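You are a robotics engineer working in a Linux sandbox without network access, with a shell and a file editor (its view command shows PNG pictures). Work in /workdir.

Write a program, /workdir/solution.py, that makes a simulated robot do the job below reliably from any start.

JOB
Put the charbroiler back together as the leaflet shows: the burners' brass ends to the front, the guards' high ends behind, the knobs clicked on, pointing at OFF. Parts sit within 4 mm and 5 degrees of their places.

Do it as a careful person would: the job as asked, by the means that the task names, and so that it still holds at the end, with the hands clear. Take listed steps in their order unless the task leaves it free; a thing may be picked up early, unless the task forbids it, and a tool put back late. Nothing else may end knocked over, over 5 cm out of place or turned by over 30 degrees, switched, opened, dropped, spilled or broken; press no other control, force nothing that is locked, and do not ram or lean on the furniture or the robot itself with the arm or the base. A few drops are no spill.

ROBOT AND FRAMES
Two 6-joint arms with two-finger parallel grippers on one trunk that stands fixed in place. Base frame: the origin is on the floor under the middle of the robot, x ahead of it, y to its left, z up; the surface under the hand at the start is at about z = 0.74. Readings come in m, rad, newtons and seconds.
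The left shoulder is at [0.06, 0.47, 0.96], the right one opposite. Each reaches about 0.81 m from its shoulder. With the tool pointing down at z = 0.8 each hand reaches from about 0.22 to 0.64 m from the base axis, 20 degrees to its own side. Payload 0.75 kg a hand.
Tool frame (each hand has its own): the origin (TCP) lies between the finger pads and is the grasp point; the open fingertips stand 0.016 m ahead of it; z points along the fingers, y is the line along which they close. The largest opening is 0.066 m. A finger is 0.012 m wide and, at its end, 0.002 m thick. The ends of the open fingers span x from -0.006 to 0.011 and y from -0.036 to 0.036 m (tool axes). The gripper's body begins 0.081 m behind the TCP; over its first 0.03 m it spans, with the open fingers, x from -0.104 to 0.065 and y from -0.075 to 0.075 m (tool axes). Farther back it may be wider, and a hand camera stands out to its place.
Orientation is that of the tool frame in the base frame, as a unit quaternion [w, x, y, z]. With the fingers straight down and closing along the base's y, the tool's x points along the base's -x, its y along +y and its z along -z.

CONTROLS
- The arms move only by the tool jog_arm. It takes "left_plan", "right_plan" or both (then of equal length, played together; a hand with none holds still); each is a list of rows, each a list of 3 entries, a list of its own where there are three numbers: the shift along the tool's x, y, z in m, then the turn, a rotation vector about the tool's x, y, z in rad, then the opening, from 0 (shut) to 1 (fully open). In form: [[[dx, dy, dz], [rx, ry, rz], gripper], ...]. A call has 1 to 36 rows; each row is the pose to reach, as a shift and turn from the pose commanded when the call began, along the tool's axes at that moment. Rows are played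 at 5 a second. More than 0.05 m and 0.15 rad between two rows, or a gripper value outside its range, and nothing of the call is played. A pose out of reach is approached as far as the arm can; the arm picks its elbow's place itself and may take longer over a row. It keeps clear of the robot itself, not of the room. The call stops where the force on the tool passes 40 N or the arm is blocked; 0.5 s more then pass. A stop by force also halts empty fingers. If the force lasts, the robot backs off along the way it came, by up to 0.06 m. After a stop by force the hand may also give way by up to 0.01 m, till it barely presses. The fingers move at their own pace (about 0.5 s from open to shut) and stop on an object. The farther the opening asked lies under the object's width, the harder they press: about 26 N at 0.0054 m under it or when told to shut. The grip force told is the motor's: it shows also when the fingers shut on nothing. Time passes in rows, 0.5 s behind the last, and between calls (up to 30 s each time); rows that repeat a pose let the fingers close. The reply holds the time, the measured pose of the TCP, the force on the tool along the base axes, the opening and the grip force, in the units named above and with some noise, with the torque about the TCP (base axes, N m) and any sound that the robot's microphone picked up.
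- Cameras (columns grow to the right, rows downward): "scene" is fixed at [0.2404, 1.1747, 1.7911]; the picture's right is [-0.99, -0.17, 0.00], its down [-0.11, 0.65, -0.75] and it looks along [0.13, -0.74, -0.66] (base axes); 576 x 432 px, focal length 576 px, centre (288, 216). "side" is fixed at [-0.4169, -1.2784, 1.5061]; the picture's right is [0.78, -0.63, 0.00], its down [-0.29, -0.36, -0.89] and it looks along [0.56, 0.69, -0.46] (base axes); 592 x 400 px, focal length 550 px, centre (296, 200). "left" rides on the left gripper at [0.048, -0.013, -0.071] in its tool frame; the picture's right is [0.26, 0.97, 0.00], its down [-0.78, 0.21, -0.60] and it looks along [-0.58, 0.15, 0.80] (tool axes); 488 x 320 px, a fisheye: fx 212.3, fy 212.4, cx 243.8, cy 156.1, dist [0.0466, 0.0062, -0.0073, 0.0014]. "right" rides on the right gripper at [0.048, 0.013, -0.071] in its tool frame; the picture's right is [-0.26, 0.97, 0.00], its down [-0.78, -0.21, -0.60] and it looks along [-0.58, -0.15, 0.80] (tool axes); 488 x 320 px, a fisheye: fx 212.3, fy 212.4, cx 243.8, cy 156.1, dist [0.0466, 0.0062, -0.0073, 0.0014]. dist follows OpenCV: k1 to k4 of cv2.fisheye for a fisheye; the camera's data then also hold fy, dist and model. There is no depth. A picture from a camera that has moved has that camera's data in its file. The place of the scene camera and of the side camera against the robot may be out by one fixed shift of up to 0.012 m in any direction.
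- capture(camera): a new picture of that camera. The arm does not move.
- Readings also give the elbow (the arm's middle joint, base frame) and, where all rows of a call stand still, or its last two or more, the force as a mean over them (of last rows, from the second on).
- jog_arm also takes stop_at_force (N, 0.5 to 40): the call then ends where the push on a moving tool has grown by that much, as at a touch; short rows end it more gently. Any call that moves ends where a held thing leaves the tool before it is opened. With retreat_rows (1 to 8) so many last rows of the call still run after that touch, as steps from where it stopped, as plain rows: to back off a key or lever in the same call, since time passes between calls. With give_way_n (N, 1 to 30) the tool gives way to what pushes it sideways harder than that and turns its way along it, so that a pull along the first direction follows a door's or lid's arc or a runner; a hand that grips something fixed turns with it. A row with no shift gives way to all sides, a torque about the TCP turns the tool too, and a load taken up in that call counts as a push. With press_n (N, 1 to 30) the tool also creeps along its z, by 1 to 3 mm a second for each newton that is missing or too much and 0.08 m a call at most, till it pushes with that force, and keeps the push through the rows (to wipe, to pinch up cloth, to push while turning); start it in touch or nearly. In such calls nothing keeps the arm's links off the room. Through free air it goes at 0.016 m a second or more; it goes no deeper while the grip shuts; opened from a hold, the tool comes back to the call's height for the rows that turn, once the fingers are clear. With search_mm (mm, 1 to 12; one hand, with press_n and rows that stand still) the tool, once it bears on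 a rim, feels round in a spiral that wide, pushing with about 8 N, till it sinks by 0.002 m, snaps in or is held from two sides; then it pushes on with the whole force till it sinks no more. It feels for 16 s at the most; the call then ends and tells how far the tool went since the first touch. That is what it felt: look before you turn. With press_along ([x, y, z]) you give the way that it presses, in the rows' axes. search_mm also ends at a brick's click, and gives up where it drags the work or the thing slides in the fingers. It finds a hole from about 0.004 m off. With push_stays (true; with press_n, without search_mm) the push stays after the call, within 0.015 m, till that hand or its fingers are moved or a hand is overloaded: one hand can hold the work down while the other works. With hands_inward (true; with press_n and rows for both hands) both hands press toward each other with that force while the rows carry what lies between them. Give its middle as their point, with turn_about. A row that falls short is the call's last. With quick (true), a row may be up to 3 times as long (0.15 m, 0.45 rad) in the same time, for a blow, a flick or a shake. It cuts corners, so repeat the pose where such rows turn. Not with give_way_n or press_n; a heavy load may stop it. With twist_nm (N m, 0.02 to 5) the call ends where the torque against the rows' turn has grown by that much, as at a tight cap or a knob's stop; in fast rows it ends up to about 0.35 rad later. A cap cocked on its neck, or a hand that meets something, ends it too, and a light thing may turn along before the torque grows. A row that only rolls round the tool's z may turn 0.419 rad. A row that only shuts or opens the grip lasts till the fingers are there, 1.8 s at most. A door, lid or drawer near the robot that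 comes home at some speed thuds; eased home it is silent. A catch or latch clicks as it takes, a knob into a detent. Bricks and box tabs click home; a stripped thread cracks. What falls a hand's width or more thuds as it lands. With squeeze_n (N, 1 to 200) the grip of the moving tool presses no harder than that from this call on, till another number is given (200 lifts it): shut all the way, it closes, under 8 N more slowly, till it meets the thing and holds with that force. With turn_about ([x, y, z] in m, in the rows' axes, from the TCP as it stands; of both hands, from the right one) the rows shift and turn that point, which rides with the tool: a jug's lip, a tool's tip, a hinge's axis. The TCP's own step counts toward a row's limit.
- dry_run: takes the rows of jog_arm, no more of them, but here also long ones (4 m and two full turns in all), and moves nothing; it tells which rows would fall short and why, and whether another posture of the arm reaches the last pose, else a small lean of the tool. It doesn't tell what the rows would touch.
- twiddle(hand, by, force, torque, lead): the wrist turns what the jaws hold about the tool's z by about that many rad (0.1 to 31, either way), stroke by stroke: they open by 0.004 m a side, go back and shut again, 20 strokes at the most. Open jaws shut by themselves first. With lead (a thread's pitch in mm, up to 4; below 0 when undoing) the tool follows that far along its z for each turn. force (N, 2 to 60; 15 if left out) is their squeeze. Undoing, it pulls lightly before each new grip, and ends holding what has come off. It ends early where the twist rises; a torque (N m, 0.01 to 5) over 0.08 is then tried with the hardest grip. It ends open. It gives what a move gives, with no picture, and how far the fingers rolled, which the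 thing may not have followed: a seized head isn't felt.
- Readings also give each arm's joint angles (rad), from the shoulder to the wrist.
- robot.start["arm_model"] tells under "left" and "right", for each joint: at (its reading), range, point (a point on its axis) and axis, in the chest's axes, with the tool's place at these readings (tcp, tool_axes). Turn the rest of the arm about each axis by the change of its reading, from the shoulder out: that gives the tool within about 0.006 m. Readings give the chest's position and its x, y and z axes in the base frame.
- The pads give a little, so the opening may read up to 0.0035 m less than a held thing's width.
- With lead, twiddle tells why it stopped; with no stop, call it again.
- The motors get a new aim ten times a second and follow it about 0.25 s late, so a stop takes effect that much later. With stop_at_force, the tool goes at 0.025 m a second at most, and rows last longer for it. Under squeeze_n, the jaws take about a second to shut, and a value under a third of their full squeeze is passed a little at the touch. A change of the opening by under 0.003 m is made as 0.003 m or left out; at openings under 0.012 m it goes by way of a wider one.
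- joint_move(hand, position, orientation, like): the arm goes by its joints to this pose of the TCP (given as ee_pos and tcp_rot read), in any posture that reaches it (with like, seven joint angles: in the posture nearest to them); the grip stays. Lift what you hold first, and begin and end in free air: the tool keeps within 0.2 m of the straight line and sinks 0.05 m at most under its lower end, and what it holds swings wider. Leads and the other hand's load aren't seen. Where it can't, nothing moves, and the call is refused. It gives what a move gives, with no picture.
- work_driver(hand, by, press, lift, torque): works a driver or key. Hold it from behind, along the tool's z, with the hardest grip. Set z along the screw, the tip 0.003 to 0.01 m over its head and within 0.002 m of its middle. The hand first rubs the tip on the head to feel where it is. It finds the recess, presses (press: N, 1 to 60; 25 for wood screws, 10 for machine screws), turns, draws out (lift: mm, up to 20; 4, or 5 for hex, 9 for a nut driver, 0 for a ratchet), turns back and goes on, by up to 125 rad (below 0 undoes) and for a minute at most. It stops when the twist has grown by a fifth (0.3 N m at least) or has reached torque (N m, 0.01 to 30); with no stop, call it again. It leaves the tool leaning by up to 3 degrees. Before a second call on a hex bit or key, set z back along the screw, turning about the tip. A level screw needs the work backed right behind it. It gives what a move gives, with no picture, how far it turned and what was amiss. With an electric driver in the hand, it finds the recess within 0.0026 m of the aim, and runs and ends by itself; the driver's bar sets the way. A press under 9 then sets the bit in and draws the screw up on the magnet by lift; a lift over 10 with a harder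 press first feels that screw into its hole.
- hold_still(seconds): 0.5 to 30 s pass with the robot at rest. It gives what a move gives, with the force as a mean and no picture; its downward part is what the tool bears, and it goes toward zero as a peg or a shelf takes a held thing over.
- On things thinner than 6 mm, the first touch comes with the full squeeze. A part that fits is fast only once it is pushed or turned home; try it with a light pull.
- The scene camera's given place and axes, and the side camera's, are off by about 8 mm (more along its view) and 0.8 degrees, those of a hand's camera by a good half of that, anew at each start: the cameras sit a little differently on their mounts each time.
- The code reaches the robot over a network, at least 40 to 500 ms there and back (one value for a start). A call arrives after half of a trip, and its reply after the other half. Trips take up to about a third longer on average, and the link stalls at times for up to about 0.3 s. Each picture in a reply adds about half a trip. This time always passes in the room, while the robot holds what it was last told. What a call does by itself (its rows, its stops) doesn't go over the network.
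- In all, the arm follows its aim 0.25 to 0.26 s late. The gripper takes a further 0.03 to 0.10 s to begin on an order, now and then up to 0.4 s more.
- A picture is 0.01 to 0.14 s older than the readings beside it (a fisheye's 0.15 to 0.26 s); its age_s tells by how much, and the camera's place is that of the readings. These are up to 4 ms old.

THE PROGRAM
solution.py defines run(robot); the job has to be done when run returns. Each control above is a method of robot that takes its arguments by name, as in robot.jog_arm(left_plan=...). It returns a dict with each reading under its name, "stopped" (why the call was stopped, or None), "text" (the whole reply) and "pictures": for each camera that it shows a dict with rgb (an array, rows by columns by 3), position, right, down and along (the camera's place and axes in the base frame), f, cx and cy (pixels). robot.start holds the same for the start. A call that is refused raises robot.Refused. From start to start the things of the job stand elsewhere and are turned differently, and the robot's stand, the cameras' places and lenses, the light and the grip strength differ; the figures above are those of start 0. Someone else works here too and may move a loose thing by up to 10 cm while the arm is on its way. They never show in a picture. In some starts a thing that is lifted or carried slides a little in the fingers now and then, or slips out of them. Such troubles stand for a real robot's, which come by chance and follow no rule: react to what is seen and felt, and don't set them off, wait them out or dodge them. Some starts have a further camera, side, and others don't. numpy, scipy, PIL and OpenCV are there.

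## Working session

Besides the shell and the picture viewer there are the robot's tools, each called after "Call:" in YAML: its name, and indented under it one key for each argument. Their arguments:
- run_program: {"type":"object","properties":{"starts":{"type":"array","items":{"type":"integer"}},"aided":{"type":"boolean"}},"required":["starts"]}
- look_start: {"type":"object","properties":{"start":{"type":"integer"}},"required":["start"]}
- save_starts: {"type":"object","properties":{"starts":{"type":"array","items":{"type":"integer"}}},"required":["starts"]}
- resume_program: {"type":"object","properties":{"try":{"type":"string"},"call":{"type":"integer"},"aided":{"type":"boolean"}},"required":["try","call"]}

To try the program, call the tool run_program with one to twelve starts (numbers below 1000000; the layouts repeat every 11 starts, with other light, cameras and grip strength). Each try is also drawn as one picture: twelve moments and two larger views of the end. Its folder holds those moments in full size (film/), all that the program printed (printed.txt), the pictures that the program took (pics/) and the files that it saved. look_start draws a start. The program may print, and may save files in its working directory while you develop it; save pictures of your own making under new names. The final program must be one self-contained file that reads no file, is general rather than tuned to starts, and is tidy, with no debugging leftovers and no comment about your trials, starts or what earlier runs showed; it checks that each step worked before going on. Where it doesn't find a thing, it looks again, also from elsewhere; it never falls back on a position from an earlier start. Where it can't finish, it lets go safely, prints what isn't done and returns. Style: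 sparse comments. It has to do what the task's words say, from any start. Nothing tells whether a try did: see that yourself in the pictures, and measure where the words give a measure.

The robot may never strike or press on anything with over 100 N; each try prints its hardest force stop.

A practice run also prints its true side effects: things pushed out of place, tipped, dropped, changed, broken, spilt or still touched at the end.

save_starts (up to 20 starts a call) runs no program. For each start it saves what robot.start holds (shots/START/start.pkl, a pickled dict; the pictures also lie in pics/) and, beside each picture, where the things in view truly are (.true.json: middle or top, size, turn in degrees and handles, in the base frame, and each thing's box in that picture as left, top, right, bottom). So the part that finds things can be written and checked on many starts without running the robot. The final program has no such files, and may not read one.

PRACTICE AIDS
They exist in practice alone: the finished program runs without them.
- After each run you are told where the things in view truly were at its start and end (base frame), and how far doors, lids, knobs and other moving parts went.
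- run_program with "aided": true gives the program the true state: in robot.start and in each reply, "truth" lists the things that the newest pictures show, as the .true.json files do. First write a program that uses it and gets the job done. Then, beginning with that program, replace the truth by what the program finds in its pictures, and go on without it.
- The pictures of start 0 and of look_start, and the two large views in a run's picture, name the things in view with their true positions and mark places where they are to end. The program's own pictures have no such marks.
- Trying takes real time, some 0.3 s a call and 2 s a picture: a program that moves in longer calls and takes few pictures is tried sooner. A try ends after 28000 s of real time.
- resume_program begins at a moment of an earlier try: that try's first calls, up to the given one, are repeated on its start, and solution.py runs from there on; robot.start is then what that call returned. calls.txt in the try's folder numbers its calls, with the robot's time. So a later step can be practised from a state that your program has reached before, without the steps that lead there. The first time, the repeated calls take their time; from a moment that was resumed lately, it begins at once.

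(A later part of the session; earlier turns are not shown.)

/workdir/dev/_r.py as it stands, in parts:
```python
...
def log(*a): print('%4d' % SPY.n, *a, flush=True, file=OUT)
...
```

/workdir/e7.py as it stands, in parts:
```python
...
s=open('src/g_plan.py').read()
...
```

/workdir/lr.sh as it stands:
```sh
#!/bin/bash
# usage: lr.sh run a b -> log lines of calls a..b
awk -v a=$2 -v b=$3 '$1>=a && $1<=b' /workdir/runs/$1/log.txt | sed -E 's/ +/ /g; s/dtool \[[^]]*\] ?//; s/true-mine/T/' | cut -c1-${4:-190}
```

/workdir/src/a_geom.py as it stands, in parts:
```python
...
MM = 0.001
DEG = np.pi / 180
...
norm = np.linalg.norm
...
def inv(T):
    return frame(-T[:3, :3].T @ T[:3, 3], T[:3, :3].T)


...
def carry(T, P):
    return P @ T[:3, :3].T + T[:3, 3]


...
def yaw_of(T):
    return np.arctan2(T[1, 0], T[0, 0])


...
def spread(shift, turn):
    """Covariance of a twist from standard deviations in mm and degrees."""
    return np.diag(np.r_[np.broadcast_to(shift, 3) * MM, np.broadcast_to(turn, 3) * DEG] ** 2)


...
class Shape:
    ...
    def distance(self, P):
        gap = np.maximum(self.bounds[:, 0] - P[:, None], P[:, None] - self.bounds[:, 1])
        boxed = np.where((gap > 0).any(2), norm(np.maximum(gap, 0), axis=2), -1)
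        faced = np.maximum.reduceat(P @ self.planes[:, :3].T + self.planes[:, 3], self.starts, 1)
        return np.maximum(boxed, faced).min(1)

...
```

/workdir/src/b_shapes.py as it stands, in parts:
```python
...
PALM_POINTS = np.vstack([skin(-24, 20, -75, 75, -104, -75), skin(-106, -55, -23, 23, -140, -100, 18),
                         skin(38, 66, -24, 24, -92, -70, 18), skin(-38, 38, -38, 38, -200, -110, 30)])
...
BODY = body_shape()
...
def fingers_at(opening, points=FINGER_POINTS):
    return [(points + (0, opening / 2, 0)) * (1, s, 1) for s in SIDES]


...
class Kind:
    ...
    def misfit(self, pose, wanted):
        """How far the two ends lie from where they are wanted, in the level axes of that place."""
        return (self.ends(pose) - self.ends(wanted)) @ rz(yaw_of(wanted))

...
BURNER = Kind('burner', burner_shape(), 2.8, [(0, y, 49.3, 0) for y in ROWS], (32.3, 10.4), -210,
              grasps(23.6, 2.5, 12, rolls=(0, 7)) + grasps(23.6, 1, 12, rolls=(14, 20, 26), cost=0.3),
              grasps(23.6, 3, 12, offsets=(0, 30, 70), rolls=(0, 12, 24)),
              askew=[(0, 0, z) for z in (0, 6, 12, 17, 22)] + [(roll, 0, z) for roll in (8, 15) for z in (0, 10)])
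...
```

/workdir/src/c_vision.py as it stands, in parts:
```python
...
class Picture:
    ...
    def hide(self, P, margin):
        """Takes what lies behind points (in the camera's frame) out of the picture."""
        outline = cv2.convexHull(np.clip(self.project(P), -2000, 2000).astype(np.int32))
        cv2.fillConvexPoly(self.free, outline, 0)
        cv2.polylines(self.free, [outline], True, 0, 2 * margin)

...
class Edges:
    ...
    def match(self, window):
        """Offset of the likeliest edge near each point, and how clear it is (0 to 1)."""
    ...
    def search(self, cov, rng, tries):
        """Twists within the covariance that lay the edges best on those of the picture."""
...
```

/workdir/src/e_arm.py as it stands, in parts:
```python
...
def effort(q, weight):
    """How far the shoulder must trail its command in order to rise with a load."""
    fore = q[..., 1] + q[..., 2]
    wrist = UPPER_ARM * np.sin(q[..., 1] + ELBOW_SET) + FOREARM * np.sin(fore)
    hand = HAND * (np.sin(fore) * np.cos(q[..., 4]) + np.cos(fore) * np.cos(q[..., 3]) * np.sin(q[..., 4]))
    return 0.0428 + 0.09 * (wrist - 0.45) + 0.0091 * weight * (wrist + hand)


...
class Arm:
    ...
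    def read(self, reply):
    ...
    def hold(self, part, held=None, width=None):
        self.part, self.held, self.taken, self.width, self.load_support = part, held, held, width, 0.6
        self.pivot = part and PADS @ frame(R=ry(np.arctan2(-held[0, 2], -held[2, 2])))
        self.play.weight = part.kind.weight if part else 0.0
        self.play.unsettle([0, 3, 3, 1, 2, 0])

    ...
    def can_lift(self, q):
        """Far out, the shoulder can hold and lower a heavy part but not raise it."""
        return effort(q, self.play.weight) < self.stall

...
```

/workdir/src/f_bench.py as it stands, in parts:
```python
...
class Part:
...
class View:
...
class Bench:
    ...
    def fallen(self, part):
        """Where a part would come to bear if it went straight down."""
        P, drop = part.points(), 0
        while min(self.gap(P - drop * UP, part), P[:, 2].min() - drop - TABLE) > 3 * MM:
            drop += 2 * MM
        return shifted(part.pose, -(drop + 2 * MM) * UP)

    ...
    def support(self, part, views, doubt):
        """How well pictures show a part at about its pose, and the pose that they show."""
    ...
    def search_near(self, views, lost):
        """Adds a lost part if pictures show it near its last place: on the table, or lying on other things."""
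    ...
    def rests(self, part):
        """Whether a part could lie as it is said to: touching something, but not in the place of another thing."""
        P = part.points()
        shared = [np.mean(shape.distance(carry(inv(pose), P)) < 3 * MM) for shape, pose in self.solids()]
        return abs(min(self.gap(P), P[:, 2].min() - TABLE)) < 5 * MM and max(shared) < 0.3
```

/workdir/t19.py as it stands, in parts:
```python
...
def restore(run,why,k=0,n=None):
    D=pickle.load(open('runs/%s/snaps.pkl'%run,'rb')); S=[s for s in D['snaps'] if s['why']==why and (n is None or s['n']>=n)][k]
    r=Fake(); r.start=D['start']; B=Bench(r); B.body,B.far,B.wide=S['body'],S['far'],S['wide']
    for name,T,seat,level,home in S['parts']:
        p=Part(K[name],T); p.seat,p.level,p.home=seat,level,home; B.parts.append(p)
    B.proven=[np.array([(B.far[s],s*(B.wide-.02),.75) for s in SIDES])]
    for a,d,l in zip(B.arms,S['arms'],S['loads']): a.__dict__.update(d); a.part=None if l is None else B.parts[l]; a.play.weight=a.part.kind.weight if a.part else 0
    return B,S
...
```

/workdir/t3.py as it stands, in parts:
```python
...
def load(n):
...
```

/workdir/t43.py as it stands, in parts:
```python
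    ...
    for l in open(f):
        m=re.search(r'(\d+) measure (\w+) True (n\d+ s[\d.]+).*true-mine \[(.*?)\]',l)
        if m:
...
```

```bash
cd /workdir && cat t50.py; echo ------; cat t51.py; echo -----; cat t15.py; ./lr.sh 041_start70 860 1200 | grep -v "creep\|look body n[0-9]* s[0-9.]* *$" | cut -c1-170 | grep -n "" | sed -n '1,200p' | grep -E "TROUBLE|measure|search|fingers|PLAN|RAKE" | cut -d: -f2- | head -70
```

```text
exec(open('t19.py').read().rsplit('if __name__',1)[0])
np.set_printoptions(precision=3,suppress=True,linewidth=200)
run,a,b=sys.argv[1],int(sys.argv[2]),int(sys.argv[3])
for m in pickle.load(open('runs/%s/moves.pkl'%run,'rb')):
    if a<=m['n']<=b: print(m['n'],'q',m['q'],'goal',m['path'][-1],'c',m['c'],'F',m['force'])
for s in pickle.load(open('runs/%s/snaps.pkl'%run,'rb'))['snaps']:
    if s['why']=='halt' and a<=s['n']<=b: print('halt',s['n'],'q0',s['q0'],'q',s['arms'][1]['q'],'\n',np.array(s['path'])[:4])
------
exec(open('t19.py').read().rsplit('if __name__',1)[0])
np.set_printoptions(precision=1,suppress=True,linewidth=200)
run=sys.argv[1]
D=pickle.load(open('runs/%s/snaps.pkl'%run,'rb'))
for k,S in enumerate([s for s in D['snaps'] if s['why']=='halt']):
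    B,_=restore(run,'halt',k); arm=B.arms[HANDS.index(S['hand'])]
    g=[p for p in B.parts if p.kind is GRATE and p.seat is None]
    if not g: continue
    P=max(g,key=lambda p:p.pose[0,3]).pose
    f=lambda q:carry(inv(P)@arm.tool(q),FINGERTIP)/MM
    print(S['n'],'start',f(S['q0']),'halt',f(arm.q),'op %.1f'%(arm.opening/MM),'path',f(S['path'][0]),f(S['path'][1]), 'q0',np.round(S['q0']*100),'dq',np.round((arm.q-S['q0'])*1000),'dpath',np.round((S['path'][0]-S['q0'])*1000))
-----
exec(open('off.py').read())
import sys
K={k.name:k for k in KINDS}
def get(run,n):
    return next(d for d in pickle.load(open('runs/%s/dump.pkl'%run,'rb')) if d['n']==n)
def panel(d,gamma=0.6,s=1.5,overlay=True):
    pic=Picture(d['raw']); im=(255*(pic.rgb/255)**gamma).astype(np.uint8); im=cv2.resize(im,None,fx=s,fy=s,interpolation=cv2.INTER_CUBIC)
    if overlay:
      for i,(k,T,seat) in enumerate(d['parts']):
        if norm(T[:3,3]-d['camera'][:3,3])>.3: continue
        E=Edges(pic,K[k].shape,inv(d['camera'])@T,spacing=7)
        for u in E.uv: cv2.circle(im,tuple(int(x) for x in ((u+.5)*s-.5).round()),1,(0,255,0) if i==d['load'] else (0,200,255),-1)
    cv2.putText(im,str(d['n']),(5,20),0,.7,(255,255,0),2)
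    return im
if __name__=='__main__':
    ims=[panel(get(*(a.split(':')[0],int(a.split(':')[1])))) for a in sys.argv[1:]]
    if len(ims)%2: ims.append(0*ims[0])
    cv2.imwrite('view/a.png',np.vstack([np.hstack(ims[i:i+2]) for i in range(0,len(ims),2)])[...,::-1])
 865 fingers 0.0 -> 2.6 F33 moved [-0.2 -0.2 -0.8 0.1 -0.1 -0. ]
 868 PLAN guard [361. -34. 870.] cost 0.6 0.1s seat 0 r p-16 r-0 o13 w2 t6 z1 op7.0 h39
 893 measure guard True n307 s0.59 d [ 3.1 0.5 7.9 0.9 -2.9 0. ] T [ 1. -0.5 -5.8] yaw 0.0
 895 measure guard True n256 s0.47 d [-1.7 2.5 6.1 0.4 2.6 -1. ] T [ 1.9 -2.8 -4. ] yaw 1.1
 895 PLAN guard [ 569. -226. 890.] cost 0.8 0.1s seat 0 r p24 r0 o14 w2 t0 z0 op7.0 h50 | r p24 r0 o14 w2 t-6 z1 op7.0 h39
 899 measure guard True n292 s0.46 d [ 0.1 -1.8 0.2 -0.5 -0.4 0.3] T [ 2.1 -1.4 -4.1] yaw 0.8
 902 measure guard True n351 s0.48 d [ 0. -1.7 0.8 0.3 -0.1 1. ] T [ 2.1 0.5 -4.9] yaw -0.2
 906 fingers 0.0 -> 2.6 F33 moved [-0.3 -0.1 0.2 -0.1 0. 0.2]
 909 PLAN guard [ 568. -228. 943.] cost 0.4 0.1s seat 0 r p25 r-0 o15 w2 t-6 z1 op7.0 h39
 915 PLAN guard [ 561. -228. 919.] cost 0.6 0.1s seat 0 r p22 r0 o15 w2 t-6 z1 op7.0 h39
 941 measure guard True n245 s0.62 d [-0.5 0.2 0.5 -0.7 0.2 0.1] T [ 2.4 -1.4 1.6] yaw -0.0
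 941 PLAN guard [536. 554. 740.] cost 3.7 0.1s seat 1 l p32 r0 o-9 w2 t-12 z1 op7.0 h50 | l p32 r0 o-9 w2 t-6 z1 op7.0 h39
 946 measure guard True n245 s0.72 d [-1. 0.6 0. 0. 0. -0.2] T [ 0.8 -0.9 -0.1] yaw 0.4
 949 measure guard True n322 s0.67 d [0.7 0.2 0. 0. 0. 0. ] T [ 0.1 -1.1 -0.1] yaw 0.4
 953 fingers 0.0 -> 2.6 F32 moved [ 0.1 -0.1 -0. 0. 0.1 -0.4]
 956 PLAN guard [537. 542. 796.] cost 0.5 0.1s seat 1 l p32 r0 o-9 w2 t-6 z1 op7.0 h39
 983 measure guard True n203 s0.70 d [-0. -0.3 0.7 0.8 -0.2 -0. ] T [2.9 0.6 1.4] yaw 0.1
 983 PLAN trough [ 442. -672. 740.] cost 0.6 0.2s seat 0 r p0 r0 o-54 w2 t0 z0 op7.0 h50 | r p0 r0 o-54 w2 t0 z0 op7.0 h54
 987 measure trough True n336 s0.51 d [3. 1.8 0. 0. 0. 0.6] T [-2.5 -0.7 0. ] yaw -0.6
 989 measure trough False n467 s0.05 d [0. 0. 0. 0. 0. 0.] true: none near
 989 TROUBLE a trough is not where it was seen
1001 search 0 found; missing {'trough': 1, 'knob': 1} []
1001 search near []
1058 search 1 found; missing {'knob': 1} [('trough', array([ 425., -740.]), 'T [1.2 0.4 0. ] yaw -0.6')]
1058 search near [('trough', array([ 425., -740., 740.]), True, 'T [1.2 0.4 0. ] yaw -0.6')]
1058 PLAN trough [ 425. -740. 740.] cost 0.6 0.3s seat 0 r p8 r0 o54 w2 t0 z0 op7.0 h50 | r p8 r0 o54 w2 t0 z0 op7.0 h54
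1061 measure trough False n392 s0.39 d [0. 0. 0. 0. 0. 0.] T [1.2 0.4 0. ] yaw -0.6
1061 TROUBLE a trough is not where it was seen
1073 search 1 found; missing {'trough': 1} [('knob', array([ 412., -586.]), 'T [-0.3 0.6 -0.3] yaw 4.5')]
1073 search near [('knob', array([ 412., -586., 740.]), True, 'T [-0.3 0.6 -0.3] yaw 4.5')]
1129 search 1 found; missing {} [('trough', array([ 425., -740.]), 'T [0.7 0.8 0. ] yaw -0.2')]
1129 search near [('trough', array([ 425., -740., 740.]), True, 'T [0.7 0.8 0. ] yaw -0.2')]
1129 PLAN trough [ 425. -740. 740.] cost 1.2 1.6s seat 0 r p24 r0 o-55 w2 t-6 z0 op7.0 h50 | r p24 r0 o-55 w2 t0 z0 op7.0 h54
1132 measure trough True n329 s0.41 d [0.1 2.2 0. 0. 0. 0. ] T [ 0.6 -1.4 0. ] yaw -0.2
1134 measure trough False n465 s0.35 d [0. 0. 0. 0. 0. 0.] T [ 0.6 -1.4 0. ] yaw -0.2
1134 TROUBLE a trough is not where it was seen
1146 search 0 found; missing {'trough': 1} []
1146 search near []
```

```bash
cd /workdir && cat > t60.py <<'EOF'
import glob,re,sys,numpy as np,collections
S=collections.defaultdict(list)
for f in sorted(glob.glob('runs/0[234]*/log.txt')):
    if f[5:8]<'027': continue
    L=open(f).read().split('\n')
    for i,l in enumerate(L):
        m=re.match(r'\s*(\d+) measure (\w+) (True|False) n(\d+) s([\d.]+) d \[(.*?)\] (.*)',l)
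        if not m: continue
        t=re.search(r'true-mine \[(.*?)\] yaw (\S+)',m[7])
        if not t and 'none' not in m[7]: continue
        e=np.array(t[1].split(),float) if t else np.array([99,99,99.])
        sit='SITS' in ' '.join(L[i+1:i+4]) or 'MISS' in ' '.join(L[i+1:i+4])
        if sit: continue
        good=np.abs(e[:2]).max()<6
        S[m[2],good].append((float(m[5]),f[5:16],m[1],m[3],e))
for (k,g),v in sorted(S.items()):
    v.sort(key=lambda x:x[0])
    if g: print(k,'good',len(v),np.percentile([x[0] for x in v],[0,1,5,25,50]).round(2),[(x[0],x[1],x[2]) for x in v[:3]])
    else: print(k,'bad',[(x[0],x[3][0],int(np.abs(x[4][:2]).max())) for x in v])
EOF
python3 t60.py; python3 t15.py 041_start70:1061 041_start70:1134 041_start71:749 041_start71:753 041_start75:144 041_start75:148
```

```text
burner bad [(0.06, 'F', 99), (0.11, 'F', 56), (0.12, 'F', 43), (0.18, 'F', 99), (0.21, 'F', 99), (0.26, 'F', 52), (0.35, 'F', 99), (0.44, 'T', 99), (0.45, 'T', 99), (0.45, 'T', 53), (0.5, 'T', 44), (0.5, 'T', 37), (0.52, 'T', 44), (0.54, 'T', 44), (0.54, 'T', 45), (0.62, 'T', 19)]
burner good 602 [0.2  0.56 0.62 0.68 0.72] [(0.2, '041_start75', '144'), (0.28, '030_start47', '97'), (0.51, '041_start73', '103')]
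grate bad [(0.09, 'F', 99), (0.13, 'F', 99), (0.19, 'F', 11), (0.62, 'T', 37)]
grate good 1102 [0.41 0.49 0.52 0.56 0.59] [(0.41, '031_start47', '411'), (0.41, '035_start56', '590'), (0.45, '031_start47', '413')]
guard bad [(0.39, 'F', 21), (0.47, 'T', 9), (0.49, 'T', 15), (0.5, 'T', 14), (0.53, 'T', 8), (0.54, 'T', 7), (0.54, 'T', 15), (0.55, 'T', 8), (0.59, 'T', 9), (0.62, 'T', 9), (0.66, 'T', 25)]
guard good 307 [0.3  0.4  0.48 0.56 0.61] [(0.3, '030_start48', '812'), (0.35, '041_start71', '749'), (0.4, '035_start62', '897')]
knob bad [(0.59, 'T', 99), (0.61, 'T', 49), (0.61, 'T', 51), (0.62, 'T', 49), (0.64, 'T', 49), (0.64, 'T', 99), (0.65, 'T', 50), (0.66, 'T', 99), (0.66, 'T', 99), (0.66, 'T', 99), (0.66, 'T', 99), (0.66, 'T', 99), (0.66, 'T', 99), (0.66, 'T', 51), (0.67, 'T', 99), (0.67, 'T', 51), (0.67, 'T', 99), (0.67, 'T', 99), (0.68, 'T', 99), (0.68, 'T', 49), (0.68, 'T', 99), (0.68, 'T', 50), (0.68, 'T', 99), (0.68, 'T', 50), (0.69, 'T', 49), (0.69, 'T', 99), (0.69, 'T', 51), (0.69, 'T', 99), (0.69, 'T', 50), (0.7, 'T', 99), (0.7, 'T', 50), (0.7, 'T', 51), (0.7, 'T', 99), (0.7, 'T', 99), (0.7, 'T', 50), (0.71, 'T', 99), (0.71, 'T', 49), (0.71, 'T', 99), (0.71, 'T', 50), (0.71, 'T', 99), (0.72, 'T', 99), (0.72, 'T', 99), (0.72, 'T', 48), (0.72, 'T', 49), (0.72, 'T', 99), (0.73, 'T', 99), (0.73, 'T', 99), (0.73, 'T', 99), (0.73, 'T', 99), (0.73, 'T', 99), (0.73, 'T', 99), (0.73, 'T', 99), (0.73, 'T', 99), (0.73, 'T', 99), (0.73, 'T', 99), (0.73, 'T', 99), (0.74, 'T', 99), (0.74, 'T', 99), (0.74, 'T', 99), (0.74, 'T', 51), (0.74, 'T', 99), (0.74, 'T', 99), (0.74, 'T', 99), (0.74, 'T', 99), (0.75, 'T', 99), (0.75, 'T', 99), (0.75, 'T', 99), (0.75, 'T', 99), (0.75, 'T', 48), (0.75, 'T', 99), (0.75, 'T', 99), (0.75, 'T', 99), (0.75, 'T', 99), (0.75, 'T', 99), (0.76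, 'T', 99), (0.76, 'T', 50), (0.77, 'T', 99), (0.77, 'T', 99), (0.77, 'T', 51), (0.77, 'T', 99), (0.77, 'T', 99), (0.77, 'T', 99), (0.77, 'T', 99), (0.77, 'T', 99), (0.78, 'T', 99), (0.78, 'T', 99), (0.78, 'T', 99), (0.78, 'T', 99), (0.78, 'T', 99), (0.78, 'T', 99), (0.78, 'T', 99), (0.79, 'T', 99), (0.79, 'T', 99), (0.79, 'T', 99), (0.8, 'T', 99), (0.8, 'T', 99), (0.8, 'T', 99), (0.81, 'T', 99), (0.81, 'T', 99), (0.84, 'T', 99)]
knob good 165 [0.56 0.58 0.61 0.68 0.72] [(0.56, '028_start39', '919'), (0.56, '039_start65', '913'), (0.59, '035_start62', '1044')]
radiant bad [(0.25, 'F', 99), (0.31, 'F', 99), (0.33, 'F', 13), (0.44, 'T', 13), (0.46, 'T', 14), (0.49, 'T', 15), (0.72, 'T', 99), (0.83, 'T', 48), (0.84, 'T', 44)]
radiant good 622 [0.45 0.66 0.72 0.8  0.85] [(0.45, '031_start51', '292'), (0.47, '031_start51', '457'), (0.6, '029_start40', '261')]
trough bad [(0.05, 'F', 99), (0.25, 'F', 30), (0.32, 'F', 99), (0.35, 'T', 30), (0.38, 'T', 99), (0.41, 'T', 13), (0.44, 'T', 99), (0.44, 'T', 99), (0.44, 'T', 12), (0.46, 'T', 15), (0.48, 'T', 12), (0.48, 'T', 13), (0.5, 'T', 6), (0.55, 'T', 10), (0.56, 'T', 6), (0.57, 'T', 99), (0.62, 'T', 99)]
trough good 104 [0.35 0.35 0.41 0.48 0.52] [(0.35, '035_start56', '837'), (0.35, '041_start70', '1134'), (0.38, '041_start70', '1236')]
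```

View /workdir/view/a.png

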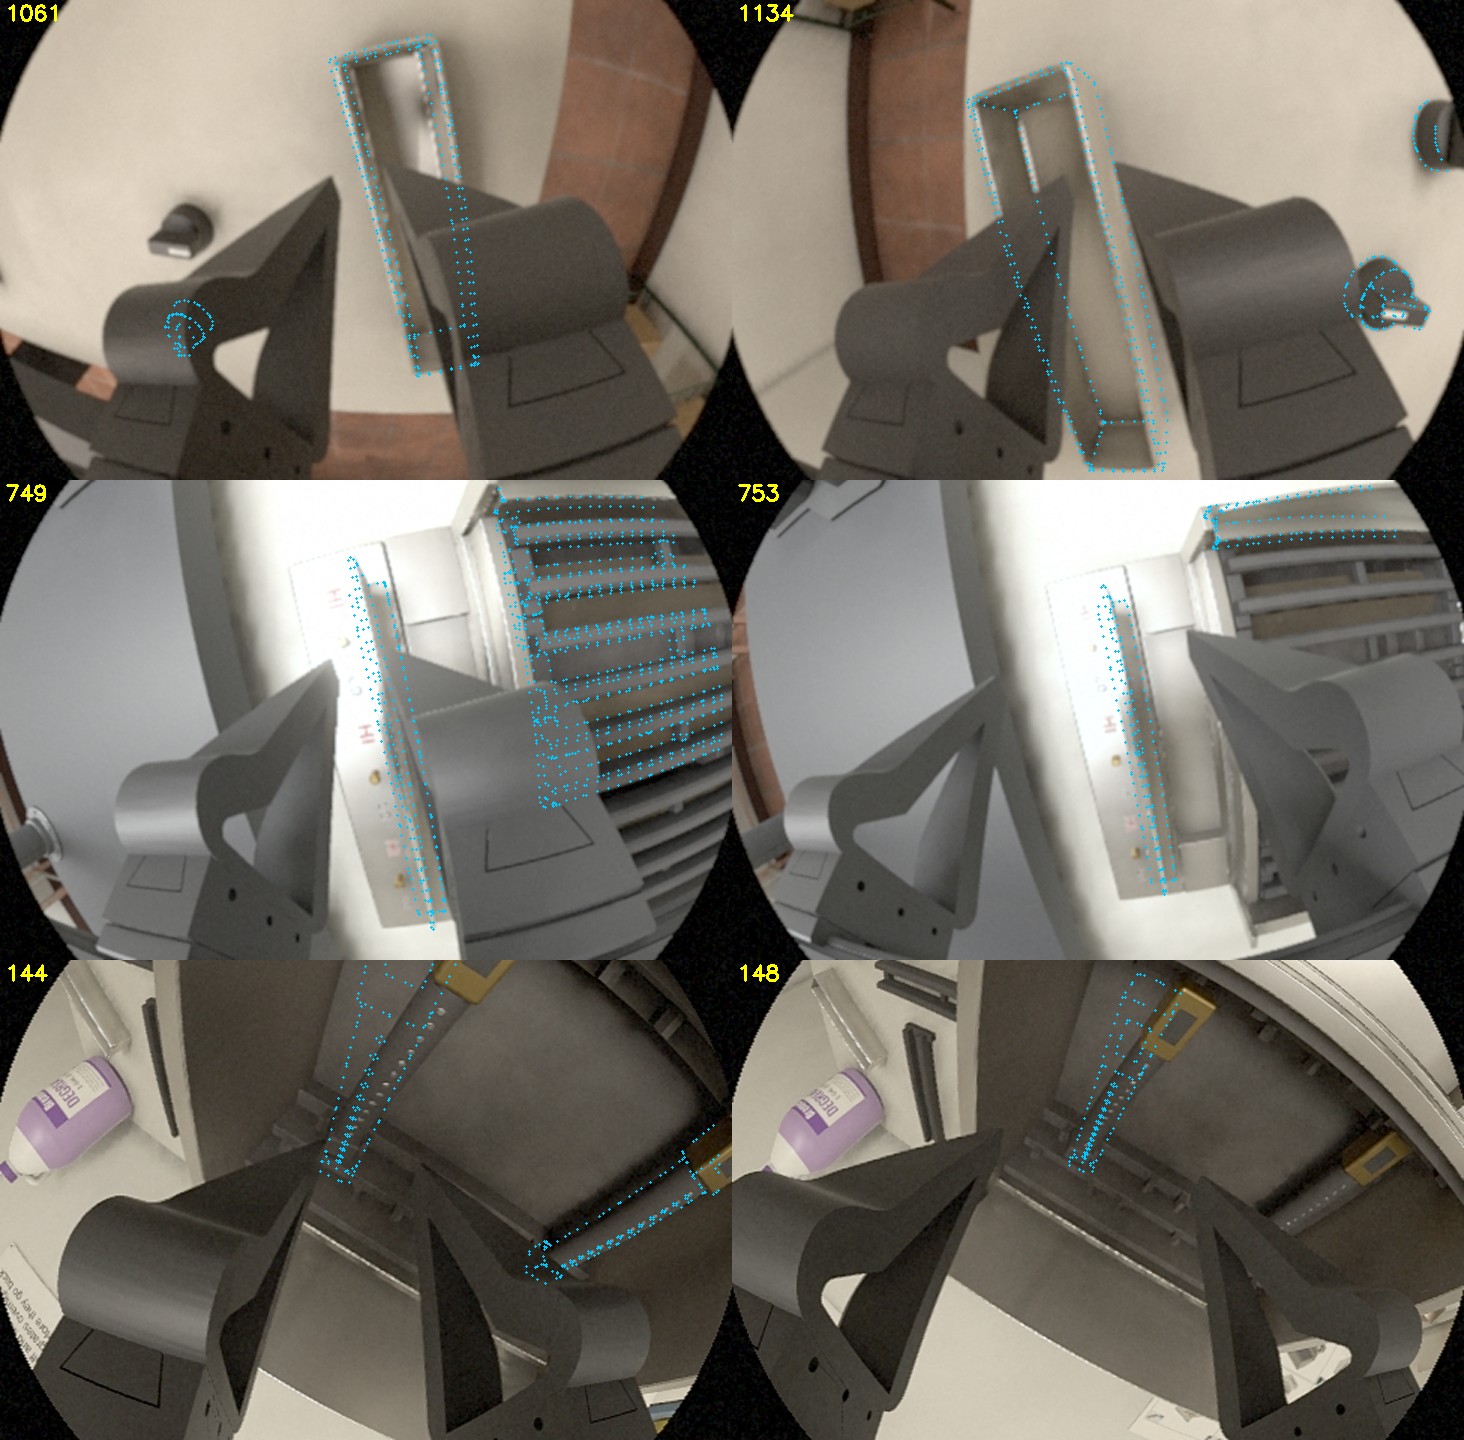

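```bash
cd /workdir && cat src/d_search.py && sed -n '/^class Fit/,$p' src/c_vision.py
```

```text
# ---------------------------------------------------------------- searching the table

class Overhead:
    """Pictures laid onto level planes, where edges at a plane's height agree from all views."""

    def __init__(self, views, x, y, cell=2 * MM):
        self.views, self.cell, self.levels = views, cell, {}
        self.x, self.y = np.arange(*x, cell), np.arange(*y, cell)
        self.grid = np.stack(np.meshgrid(self.x, self.y, [0.0], indexing='ij'), -1)[:, :, 0].astype(np.float32)
        self.open = np.ones(self.grid.shape[:2], np.uint8)

    def keep_to_table(self):
        _, _, dark, warm = self.level(TABLE)
        pale = cv2.morphologyEx((dark + warm < 0.3).astype(np.uint8), cv2.MORPH_OPEN, np.ones((5, 5), np.uint8))
        outlines = cv2.findContours(pale, cv2.RETR_EXTERNAL, cv2.CHAIN_APPROX_SIMPLE)[0]
        top = cv2.fillConvexPoly(0 * self.open, cv2.convexHull(max(outlines, key=cv2.contourArea)), 1)
        self.open &= cv2.erode(top, np.ones((5, 5), np.uint8))

    def blank(self, P):
        cells = np.rint((P[:, 1::-1] - (self.y[0], self.x[0])) / self.cell).astype(np.int32)
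        cv2.fillConvexPoly(self.open, cv2.convexHull(cells), 0)
        cv2.polylines(self.open, [cv2.convexHull(cells)], True, 0, 3)

    def level(self, z):
        """Edge direction (doubled angle, two layers), darkness and warmth of colour at a height."""
        key = int(round(z / (1.5 * self.cell)))
        if key not in self.levels:
            total, count = np.zeros((4,) + self.grid.shape[:2], np.float32), 1e-3
            for pic, camera in self.views:
                X = carry(inv(camera).astype(np.float32), self.grid + np.float32([0, 0, key * 1.5 * self.cell]))
                uv = pic.project(X)
                seen = cv2.erode(pic.shows(uv).astype(np.uint8), np.ones((3, 3), np.uint8)) * (X[..., 2] > 0)
                weight = (seen / (1 + (norm(X, axis=2) / pic.focal[0] / self.cell) ** 3)).astype(np.float32)
                grey, dark, warm = np.moveaxis(pic.read(pic.tones(), uv), 2, 0)
                gx, gy = np.gradient(grey)
                layers = [gx * gx - gy * gy, 2 * gx * gy, gx * gx + gy * gy]
                a, b, power = (cv2.GaussianBlur(v, (0, 0), 0.7) for v in layers)
                scale = power + 0.012 ** 2 + 0.3 * cv2.GaussianBlur(power, (0, 0), 2)
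                total += np.array([a / scale, b / scale, dark, warm]) * weight
                count = count + weight
            self.levels[key] = total / (count + 0.1)
        return self.levels[key]

    def scores(self, pattern, yaw, base):
        total = np.zeros(self.grid.shape[:2], np.float32)
        rows, columns = total.shape
        layers = {}
        for (x, y, z), angle, layer, weight in pattern:
            level = self.level(base + z)
            key = id(level), angle, layer
            if key not in layers:
                turn = np.float32(2 * (angle + yaw))
                layers[key] = self.open * (level[layer] if layer else level[0] * np.cos(turn) + level[1] * np.sin(turn))
            i, j = np.rint((rz(yaw) @ (x, y, 0))[:2] / self.cell).astype(int)
            if abs(i) < rows and abs(j) < columns:
                total[max(-i, 0):rows - max(i, 0), max(-j, 0):columns - max(j, 0)] += (
                    weight * layers[key][max(i, 0):rows + min(i, 0), max(j, 0):columns + min(j, 0)])
        return total

    def find(self, shape, yaws, count, base=TABLE):
        """The likeliest level poses of a shape, best first."""
        pattern, found = top_pattern(shape), []
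        for yaw in yaws:
            score = self.scores(pattern, yaw, base)
            peaks = np.flatnonzero(score == cv2.dilate(score, np.ones((9, 9), np.uint8)))
            for k in peaks[np.argsort(-score.flat[peaks])[:count]]:
                found.append((score.flat[k], flat(*self.grid.reshape(-1, 3)[k, :2], yaw, base)))
        ends, best = np.array([shape.low, shape.high]) * (1, 0, 0), []
        for score, T in sorted(found, key=lambda f: -f[0]):
            if all(norm(carry(T, ends) - carry(other, ends), axis=1).max() > 0.022 for _, other in best):
                best.append((score, T))
            if len(best) == count:
                break
        return best


def top_pattern(shape):
    """What marks a shape from above: (point, direction across the edge, layer, weight)."""
    rng = np.random.default_rng(0)
    P = shape.P + shape.out * 0.4 * MM
    open_above = ~shape.crossed(P, np.array([0.01, 0.01, 5.0]))[0]
    level = (np.abs(shape.T[:, 2]) < 0.5) & open_above & (shape.kind != shape.ROUND)
    across = np.round(np.arctan2(shape.T[:, 0], -shape.T[:, 1]) % np.pi, 2)
    pattern = []
    for ends, share in ((False, 0.7), (True, 0.3)):
        i = np.flatnonzero(level & ((np.abs(shape.T[:, 1]) > 0.7) == ends))
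        i = rng.permutation(i)[:int(110 * share)]
        pattern += [(shape.P[k], across[k], 0, share / len(i)) for k in i]
    middle = min(shape.high[2] / 2, 0.012)
    spots = rng.uniform(shape.low - 0.014, shape.high + 0.014, (4000, 3))
    spots[:, 2] = middle
    inside = np.maximum.reduceat(spots @ shape.planes[:, :3].T + shape.planes[:, 3], shape.starts, 1) < -2 * MM
    beside = spots[np.abs(shape.distance(spots) - 0.011) < 0.003][:24]
    for layer, tones in ((2, ('iron',)), (3, ('brass', 'copper'))):
        within = spots[inside[:, np.isin(shape.tones, tones)].any(1)][:24]
        if len(within):
            pattern += [(p, 0, layer, 0.6 / len(within)) for p in within]
            pattern += [(p, 0, layer, -0.5 / len(beside)) for p in beside]
    return pattern
class Fit:
    """Pose of a shape in the camera's frame, from a guess with a covariance in the shape's own axes."""

    def __init__(self, pic, shape, guess, cov, others=(), backlit=False, tries=3000, runs=2):
        self.pose, self.cov, self.info = guess, cov, np.zeros((6, 6))
        self.count = self.support = self.rim_support = 0
        self.surprise, self.merit = 0.0, -np.inf
        self.pull = np.zeros(6)
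        edges = Edges(pic, shape, guess, others, backlit)
        if len(edges) < 12:
            return
        starts = edges.search(cov, np.random.default_rng(0), tries)[:runs] if tries else np.zeros((1, 6))
        prior = np.linalg.inv(cov + 1e-14 * np.eye(6))
        for start in starts:
            T = guess @ twist(start)
            edges = Edges(pic, shape, T, others, backlit)
            if len(edges) < 12:
                continue
            for window in (2.0, 1.4, 1.0, 1.0):
                offset, clear = edges.match(window)
                away = untwist(inv(guess) @ T)
                step = np.zeros(6)
                for _ in range(4):
                    w = edges.weights(offset - edges.J @ step, clear, window)
                    info = edges.J.T @ (edges.J * w[:, None])
                    step = np.linalg.solve(info + prior, edges.J.T @ (w * offset) - prior @ away)
                T = T @ twist(step)
                left = offset - edges.J @ step
                edges.place(T)
            away = untwist(inv(guess) @ T)
            hit = clear * np.exp(-0.5 * (left / 0.8) ** 2)
            share = 1 / np.sqrt(1 + np.bincount(edges.edge)[edges.edge] / 8)
            support = hit @ share / share.sum()
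            merit = 80 * support - 0.5 * away @ prior @ away
            if merit > self.merit:
                self.pose, self.info, self.cov = T, info, np.linalg.inv(info + prior)
                self.count, self.support, self.merit = len(edges), support, merit
                self.rim_support = hit[edges.rim].mean() if edges.rim.any() else 0
                self.surprise, self.pull = away @ prior @ away, prior @ away
                self.edges, self.hit = edges, hit
```

```bash
cd /workdir && cat > t61.py <<'EOF'
# replay a search for a lost part: t61.py RUN N_TROUBLE N_LAST
exec(open('t19.py').read().split("if __name__=='__main__':")[0])
np.set_printoptions(precision=1,suppress=True,linewidth=200)
KN={'tube burner':'burner','flame radiant':'radiant','cast iron grate':'grate','splash guard':'guard','grease trough':'trough','gas knob':'knob'}
def setup(run,n,last):
    B,S=restore(run,'trouble',0,n); lost=B.parts[S['lost']]
    for a in B.arms: a.hold(None)
    if 'rested' in S: lost.rested=S['rested'][S['lost']]
    D=[d for d in pickle.load(open('runs/%s/dump.pkl'%run,'rb')) if n<d['n']<=last]; views=[]
    for d in D:
        v=View.__new__(View); v.pic,v.camera,v.cov=Picture(d['raw']),d['camera'],d['cov']; v.n=d['n']
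        for P in fingers_at(d['opening']): v.pic.hide(carry(inv(d['mount']),P),3)
        views.append(v)
    tr={}
    for d in D:
        for t in d['truth'] or []:
            if KN.get(t['name'])==lost.kind.name: tr[tuple(np.round(t['centre'],2))]=(carry(inv(d['W']),np.array(t['centre'])),t['yaw'])
    known=[carry(p.pose,(p.kind.shape.low+p.kind.shape.high)/2) for p in B.parts if p is not lost and p.kind is lost.kind]
    tr=[t for t in tr.values() if all(norm(t[0]-k)>.012 for k in known)]
    lost.pose=B.fallen(lost); B.parts.remove(lost)
    return B,lost,views,tr
def mid(kind,T): return carry(T,(kind.shape.low+kind.shape.high)/2)
if __name__=='__main__':
    B,lost,views,tr=setup(sys.argv[1],int(sys.argv[2]),int(sys.argv[3])); print('true',[(t[0]/MM,t[1]) for t in tr],'lost',mid(lost.kind,lost.pose)/MM,yaw_of(lost.pose)/DEG)
    R=[]; o=Bench.try_pose
    def tp(b,kind,guess,view,views):
        s,T=o(b,kind,guess,view,views); p=Part(kind,T,False)
        R.append((s,view.n,mid(kind,guess)/MM,yaw_of(guess)/DEG,mid(kind,T)/MM,np.r_[yaw_of(T),T[2,0],T[2,1]]/DEG,b.rests(p),b.support(p,views,spread(1.5,.8))[0])); return s,T
    Bench.try_pose=tp
    os_=Bench.support; TS=[]
    def st(b,*a,**k):
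        def sup(b,part,views,doubt):
            r=os_(b,part,views,doubt); TS.append((round(r[0],2),part.kind.name,(r[1][:2,3]/MM).round())); return r
        Bench.support=sup; ost(b,*a,**k); Bench.support=os_
    ost=Bench.search_table; Bench.search_table=st
    n=len(B.parts); t=time.time(); B.search_near(views,lost); print('%.0fs'%(time.time()-t),[(mid(p.kind,p.pose)/MM,p.level) for p in B.parts[n:]])
    for r in sorted(R,key=lambda r:-r[-1])[:8]: print('%.2f'%r[0],*r[1:3],'%.0f ->'%r[3],*r[4:7],'%.2f'%r[7])
    print('table',sorted(TS,key=lambda r:-r[0])[:4])
EOF
(python3 t61.py 041_start71 749 767 > o1.txt; python3 t61.py 041_start70 989 1001 >> o1.txt) & (python3 t61.py 041_start75 144 162 > o2.txt;  python3 t61.py 041_start70 1134 1146 >> o2.txt); wait; cat o1.txt o2.txt
```

```text
true [(array([313.1,  27.8, 861. ]), 0.0)] lost [311.6  26.7 858.6] 89.21436177911959
23s []
0.00 758 [311.6  26.7 858.6] 89 -> [311.5  28.2 839.4] [89.  -1.7 -1.2] False 0.53
0.00 762 [311.6  26.7 858.6] 89 -> [313.1  27.5 852.2] [88.6 -4.  -0.3] False 0.49
0.00 762 [311.6  26.7 860.6] 89 -> [313.2  26.5 852.3] [89.5  3.4  0.3] False 0.47
0.00 753 [311.6  26.7 860.6] 89 -> [312.3  24.8 861.9] [89.2 -5.4  0.2] False 0.45
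0.00 753 [311.6  26.7 858.6] 89 -> [312.6  23.5 859.6] [89.4  7.   0.6] False 0.45
0.00 758 [311.6  26.7 860.6] 89 -> [311.4  25.5 866.1] [88.8 -5.4 -1.9] False 0.44
0.00 753 [311.6  11.7 861.1] 88 -> [312.3  11.3 861.1] [89.4  7.   0.5] False 0.41
table [(np.float64(0.31), 'guard', array([201., 189.])), (np.float64(0.3), 'guard', array([202., 178.])), (np.float64(0.28), 'guard', array([ 200., -129.])), (np.float64(0.28), 'guard', array([ 462., -160.]))]
true [(array([ 425.6, -739.2,  760. ]), -164.0)] lost [ 444.1 -670.   758. ] 14.37039567919565
10s []
table [(np.float64(0.48), 'knob', array([ 412., -586.])), (np.float64(0.48), 'trough', array([ 423., -740.])), (np.float64(0.44), 'knob', array([ 412., -586.])), (np.float64(0.41), 'knob', array([ 410., -585.]))]
true [(array([522.7, -52.1, 815. ]), -98.0)] lost [523.  -54.  838.4] -2.0150964607327255
50s []
0.43 150 [519.9 -48.3 832. ] -12 -> [525.5 -53.6 809.2] [ -9.2  -2.8 -17.4] True 0.51
0.43 150 [532.4 -50.7 802. ] -4 -> [526.9 -54.2 807.3] [ -9.   -1.9 -16.8] True 0.51
0.43 148 [524.9 -58.3 802. ] -16 -> [526.  -54.  808.6] [ -9.1  -2.4 -18.3] True 0.50
0.00 148 [519.9 -58.3 832. ] -16 -> [528.2 -51.9 805.4] [-9.  -1.  -4.4] False 0.40
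0.00 150 [522.  -70.1 801.3] 0 -> [526.3 -56.7 799.6] [ -5.2   5.3 -11.2] False 0.34
0.28 148 [523.  -54.  838.4] -2 -> [527.3 -50.7 827.1] [-8.6 -6.6 -8.7] True 0.32
0.00 148 [434.8  31.9 802. ] 96 -> [427.8  28.2 808.6] [92.2  6.1 -1.3] False 0.28
0.00 150 [539.9 -63.2 764. ] -4 -> [539.5 -66.9 759. ] [-7.4 -6.6 -1.6] False 0.27
table []
true [(array([ 425.6, -739.2,  760. ]), -164.0)] lost [ 424.7 -738.   758. ] 15.981378389485782
4s []
table [(np.float64(0.46), 'trough', array([ 423., -740.])), (np.float64(0.34), 'trough', array([ 422., -733.])), (np.float64(0.28), 'trough', array([ 418., -726.])), (np.float64(0.28), 'trough', array([ 418., -722.]))]
```

```bash
cd /workdir && cat > t62.py <<'EOF'
exec(open('t19.py').read().split("if __name__=='__main__':")[0])
np.set_printoptions(precision=1,suppress=True,linewidth=200)
B,S=restore('041_start75','halt'); arm=B.arms[0]
for q in (S['q0'],S['path'][0],arm.q):
    tool=arm.tool(q); F=fingers_at(arm.opening)
    G=[carry(tool,F[0]),carry(tool,F[1]),carry(tool,PALM_POINTS)]
    out=[]
    for P in G:
        Q=carry(inv(B.body),P); d=BODY.distance(Q); out.append((round(d.min()/MM,1),Q[d.argmin()]/MM))
    print(out,'load',BURNER.misfit(tool@arm.held,B.body@BURNER.seats[0]).ravel()/MM, arm.can_lift(q), effort(q,2.8))
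EOF
python3 t62.py; grep -h "across" runs/039*/log.txt runs/041*/log.txt | sed 's/.*true-mine//' | tr -d '[]' | awk '{n++; for(i=1;i<=3;i++){s[i]+=$i; q[i]+=$i*$i; if($i*$i>m[i])m[i]=$i*$i}} END{for(i=1;i<=3;i++) print n, s[i]/n, sqrt(q[i]/n), sqrt(m[i])}'; grep -h "PLAN burner" runs/039*/log.txt runs/041*/log.txt | grep "740\.\]" | sed 's/.*cost//' | awk '{print $1,$3,$4, $(NF-8),$(NF-7),$(NF-6),$(NF-5),$(NF-3),$(NF-2),$(NF-1), (NF>25?"relay":"")}' | sort -k3,3 -k1,1n | head -60
```

```text
[(np.float64(39.4), array([ -18. , -111.8,   79.3])), (np.float64(30.4), array([-14. , -90.1,  60.2])), (np.float64(5.2), array([-109. ,  -43.6,  118.9]))] load [ 0.5  0.7 11.7  0.4 -1.8  3.8] False 0.07197940270680274
[(np.float64(33.9), array([ -19.1, -117.3,   76.5])), (np.float64(27.8), array([-15. , -95.6,  57.6])), (np.float64(2.1), array([-110.9,  -49.5,  115. ]))] load [-0.3 -5.1  7.8 -0.4 -6.9  2.6] False 0.07227709789659853
[(np.float64(36.8), array([ -17.6, -114.4,   77.9])), (np.float64(29.2), array([-13.7, -92.7,  59. ])), (np.float64(3.7), array([-109.7,  -47.6,  117.1]))] load [ 1.  -3.   9.8  0.9 -2.9  3.2] False 0.07220498784926788
54 0.116667 0.833222 2.5
54 -0.487037 1.11861 3.1
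54 1.38148 1.87834 4.5
4.2 seat 0 r p-8 r-14 o0 t0 z6 op5.0 relay
4.5 seat 0 r p-15 r-20 o0 t0 z0 op7.0 relay
5.2 seat 0 r p-15 r-20 o0 t0 z0 op7.0 relay
5.7 seat 0 r p-22 r-20 o0 t0 z0 op5.0 relay
5.8 seat 0 r p-22 r-20 o0 t0 z0 op5.0 relay
6.2 seat 0 r p-22 r-20 o0 t0 z0 op5.0 relay
6.2 seat 0 r p-22 r-20 o0 t0 z0 op5.0 relay
6.6 seat 0 r p-22 r-20 o0 t0 z0 op5.0 relay
7.5 seat 0 l p-14 r-26 o-12 t-8 z2 op7.0 relay
7.6 seat 0 l p-23 r-14 o-11 t-15 z3 op3.5 
7.6 seat 0 l p-23 r-14 o-11 t-15 z3 op3.5 
9.0 seat 0 r p-31 r-14 o1 t-8 z2 op5.0 relay
13.6 seat 0 l p-21 r-26 o-0 t-15 z3 op7.0 relay
13.8 seat 0 l p-21 r-26 o-0 t-15 z3 op7.0 relay
1.5 seat 1 l p-22 r20 o0 t0 z0 op5.0 
1.8 seat 1 l p-22 r20 o0 t0 z0 op5.0 
1.8 seat 1 l p-22 r20 o0 t0 z0 op5.0 
1.8 seat 1 l p-22 r20 o0 t0 z0 op5.0 
3.4 seat 1 l p-31 r14 o1 t8 z2 op5.0 
3.5 seat 1 l p-31 r14 o1 t8 z2 op5.0 
3.8 seat 1 l p-31 r14 o1 t8 z2 op5.0 
4.0 seat 1 l p-31 r14 o1 t8 z2 op5.0 
4.1 seat 1 l p-31 r14 o1 t8 z2 op5.0 
4.1 seat 1 l p-31 r14 o1 t8 z2 op5.0 
4.6 seat 1 l p-22 r20 o-12 t0 z6 op5.0 
4.6 seat 1 r p-22 r20 o0 t0 z0 op5.0 relay
5.8 seat 1 r p-31 r14 o1 t8 z2 op5.0 relay
6.1 seat 1 r p-31 r14 o1 t8 z2 op5.0 relay
9.2 seat 1 r p-21 r26 o-0 t8 z2 op7.0 relay
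14.2 seat 1 l p-24 r7 o-23 t0 z22 op2.5 relay
1.2 seat 2 l p24 r7 o-11 t0 z6 op5.0 
2.1 seat 2 l p-32 r-7 o1 t-8 z2 op5.0 
2.2 seat 2 l p-30 r-20 o0 t0 z0 op3.5 
2.2 seat 2 l p-32 r7 o1 t-8 z2 op7.0 
2.7 seat 2 l p-32 r-7 o1 t-8 z2 op5.0 
3.6 seat 2 r p16 r0 o1 t0 z0 op7.0 relay
3.7 seat 2 r p16 r-7 o-11 t0 z0 op7.0 relay
3.8 seat 2 r p-32 r7 o1 t0 z0 op7.0 relay
3.8 seat 2 r p-32 r7 o1 t0 z0 op7.0 relay
4.4 seat 2 r p-32 r7 o1 t0 z0 op7.0 relay
4.7 seat 2 r p16 r-7 o1 t0 z0 op5.0 relay
4.8 seat 2 r p-32 r7 o1 t0 z0 op7.0 relay
5.4 seat 2 r p-31 r14 o1 t8 z2 op5.0 relay
```

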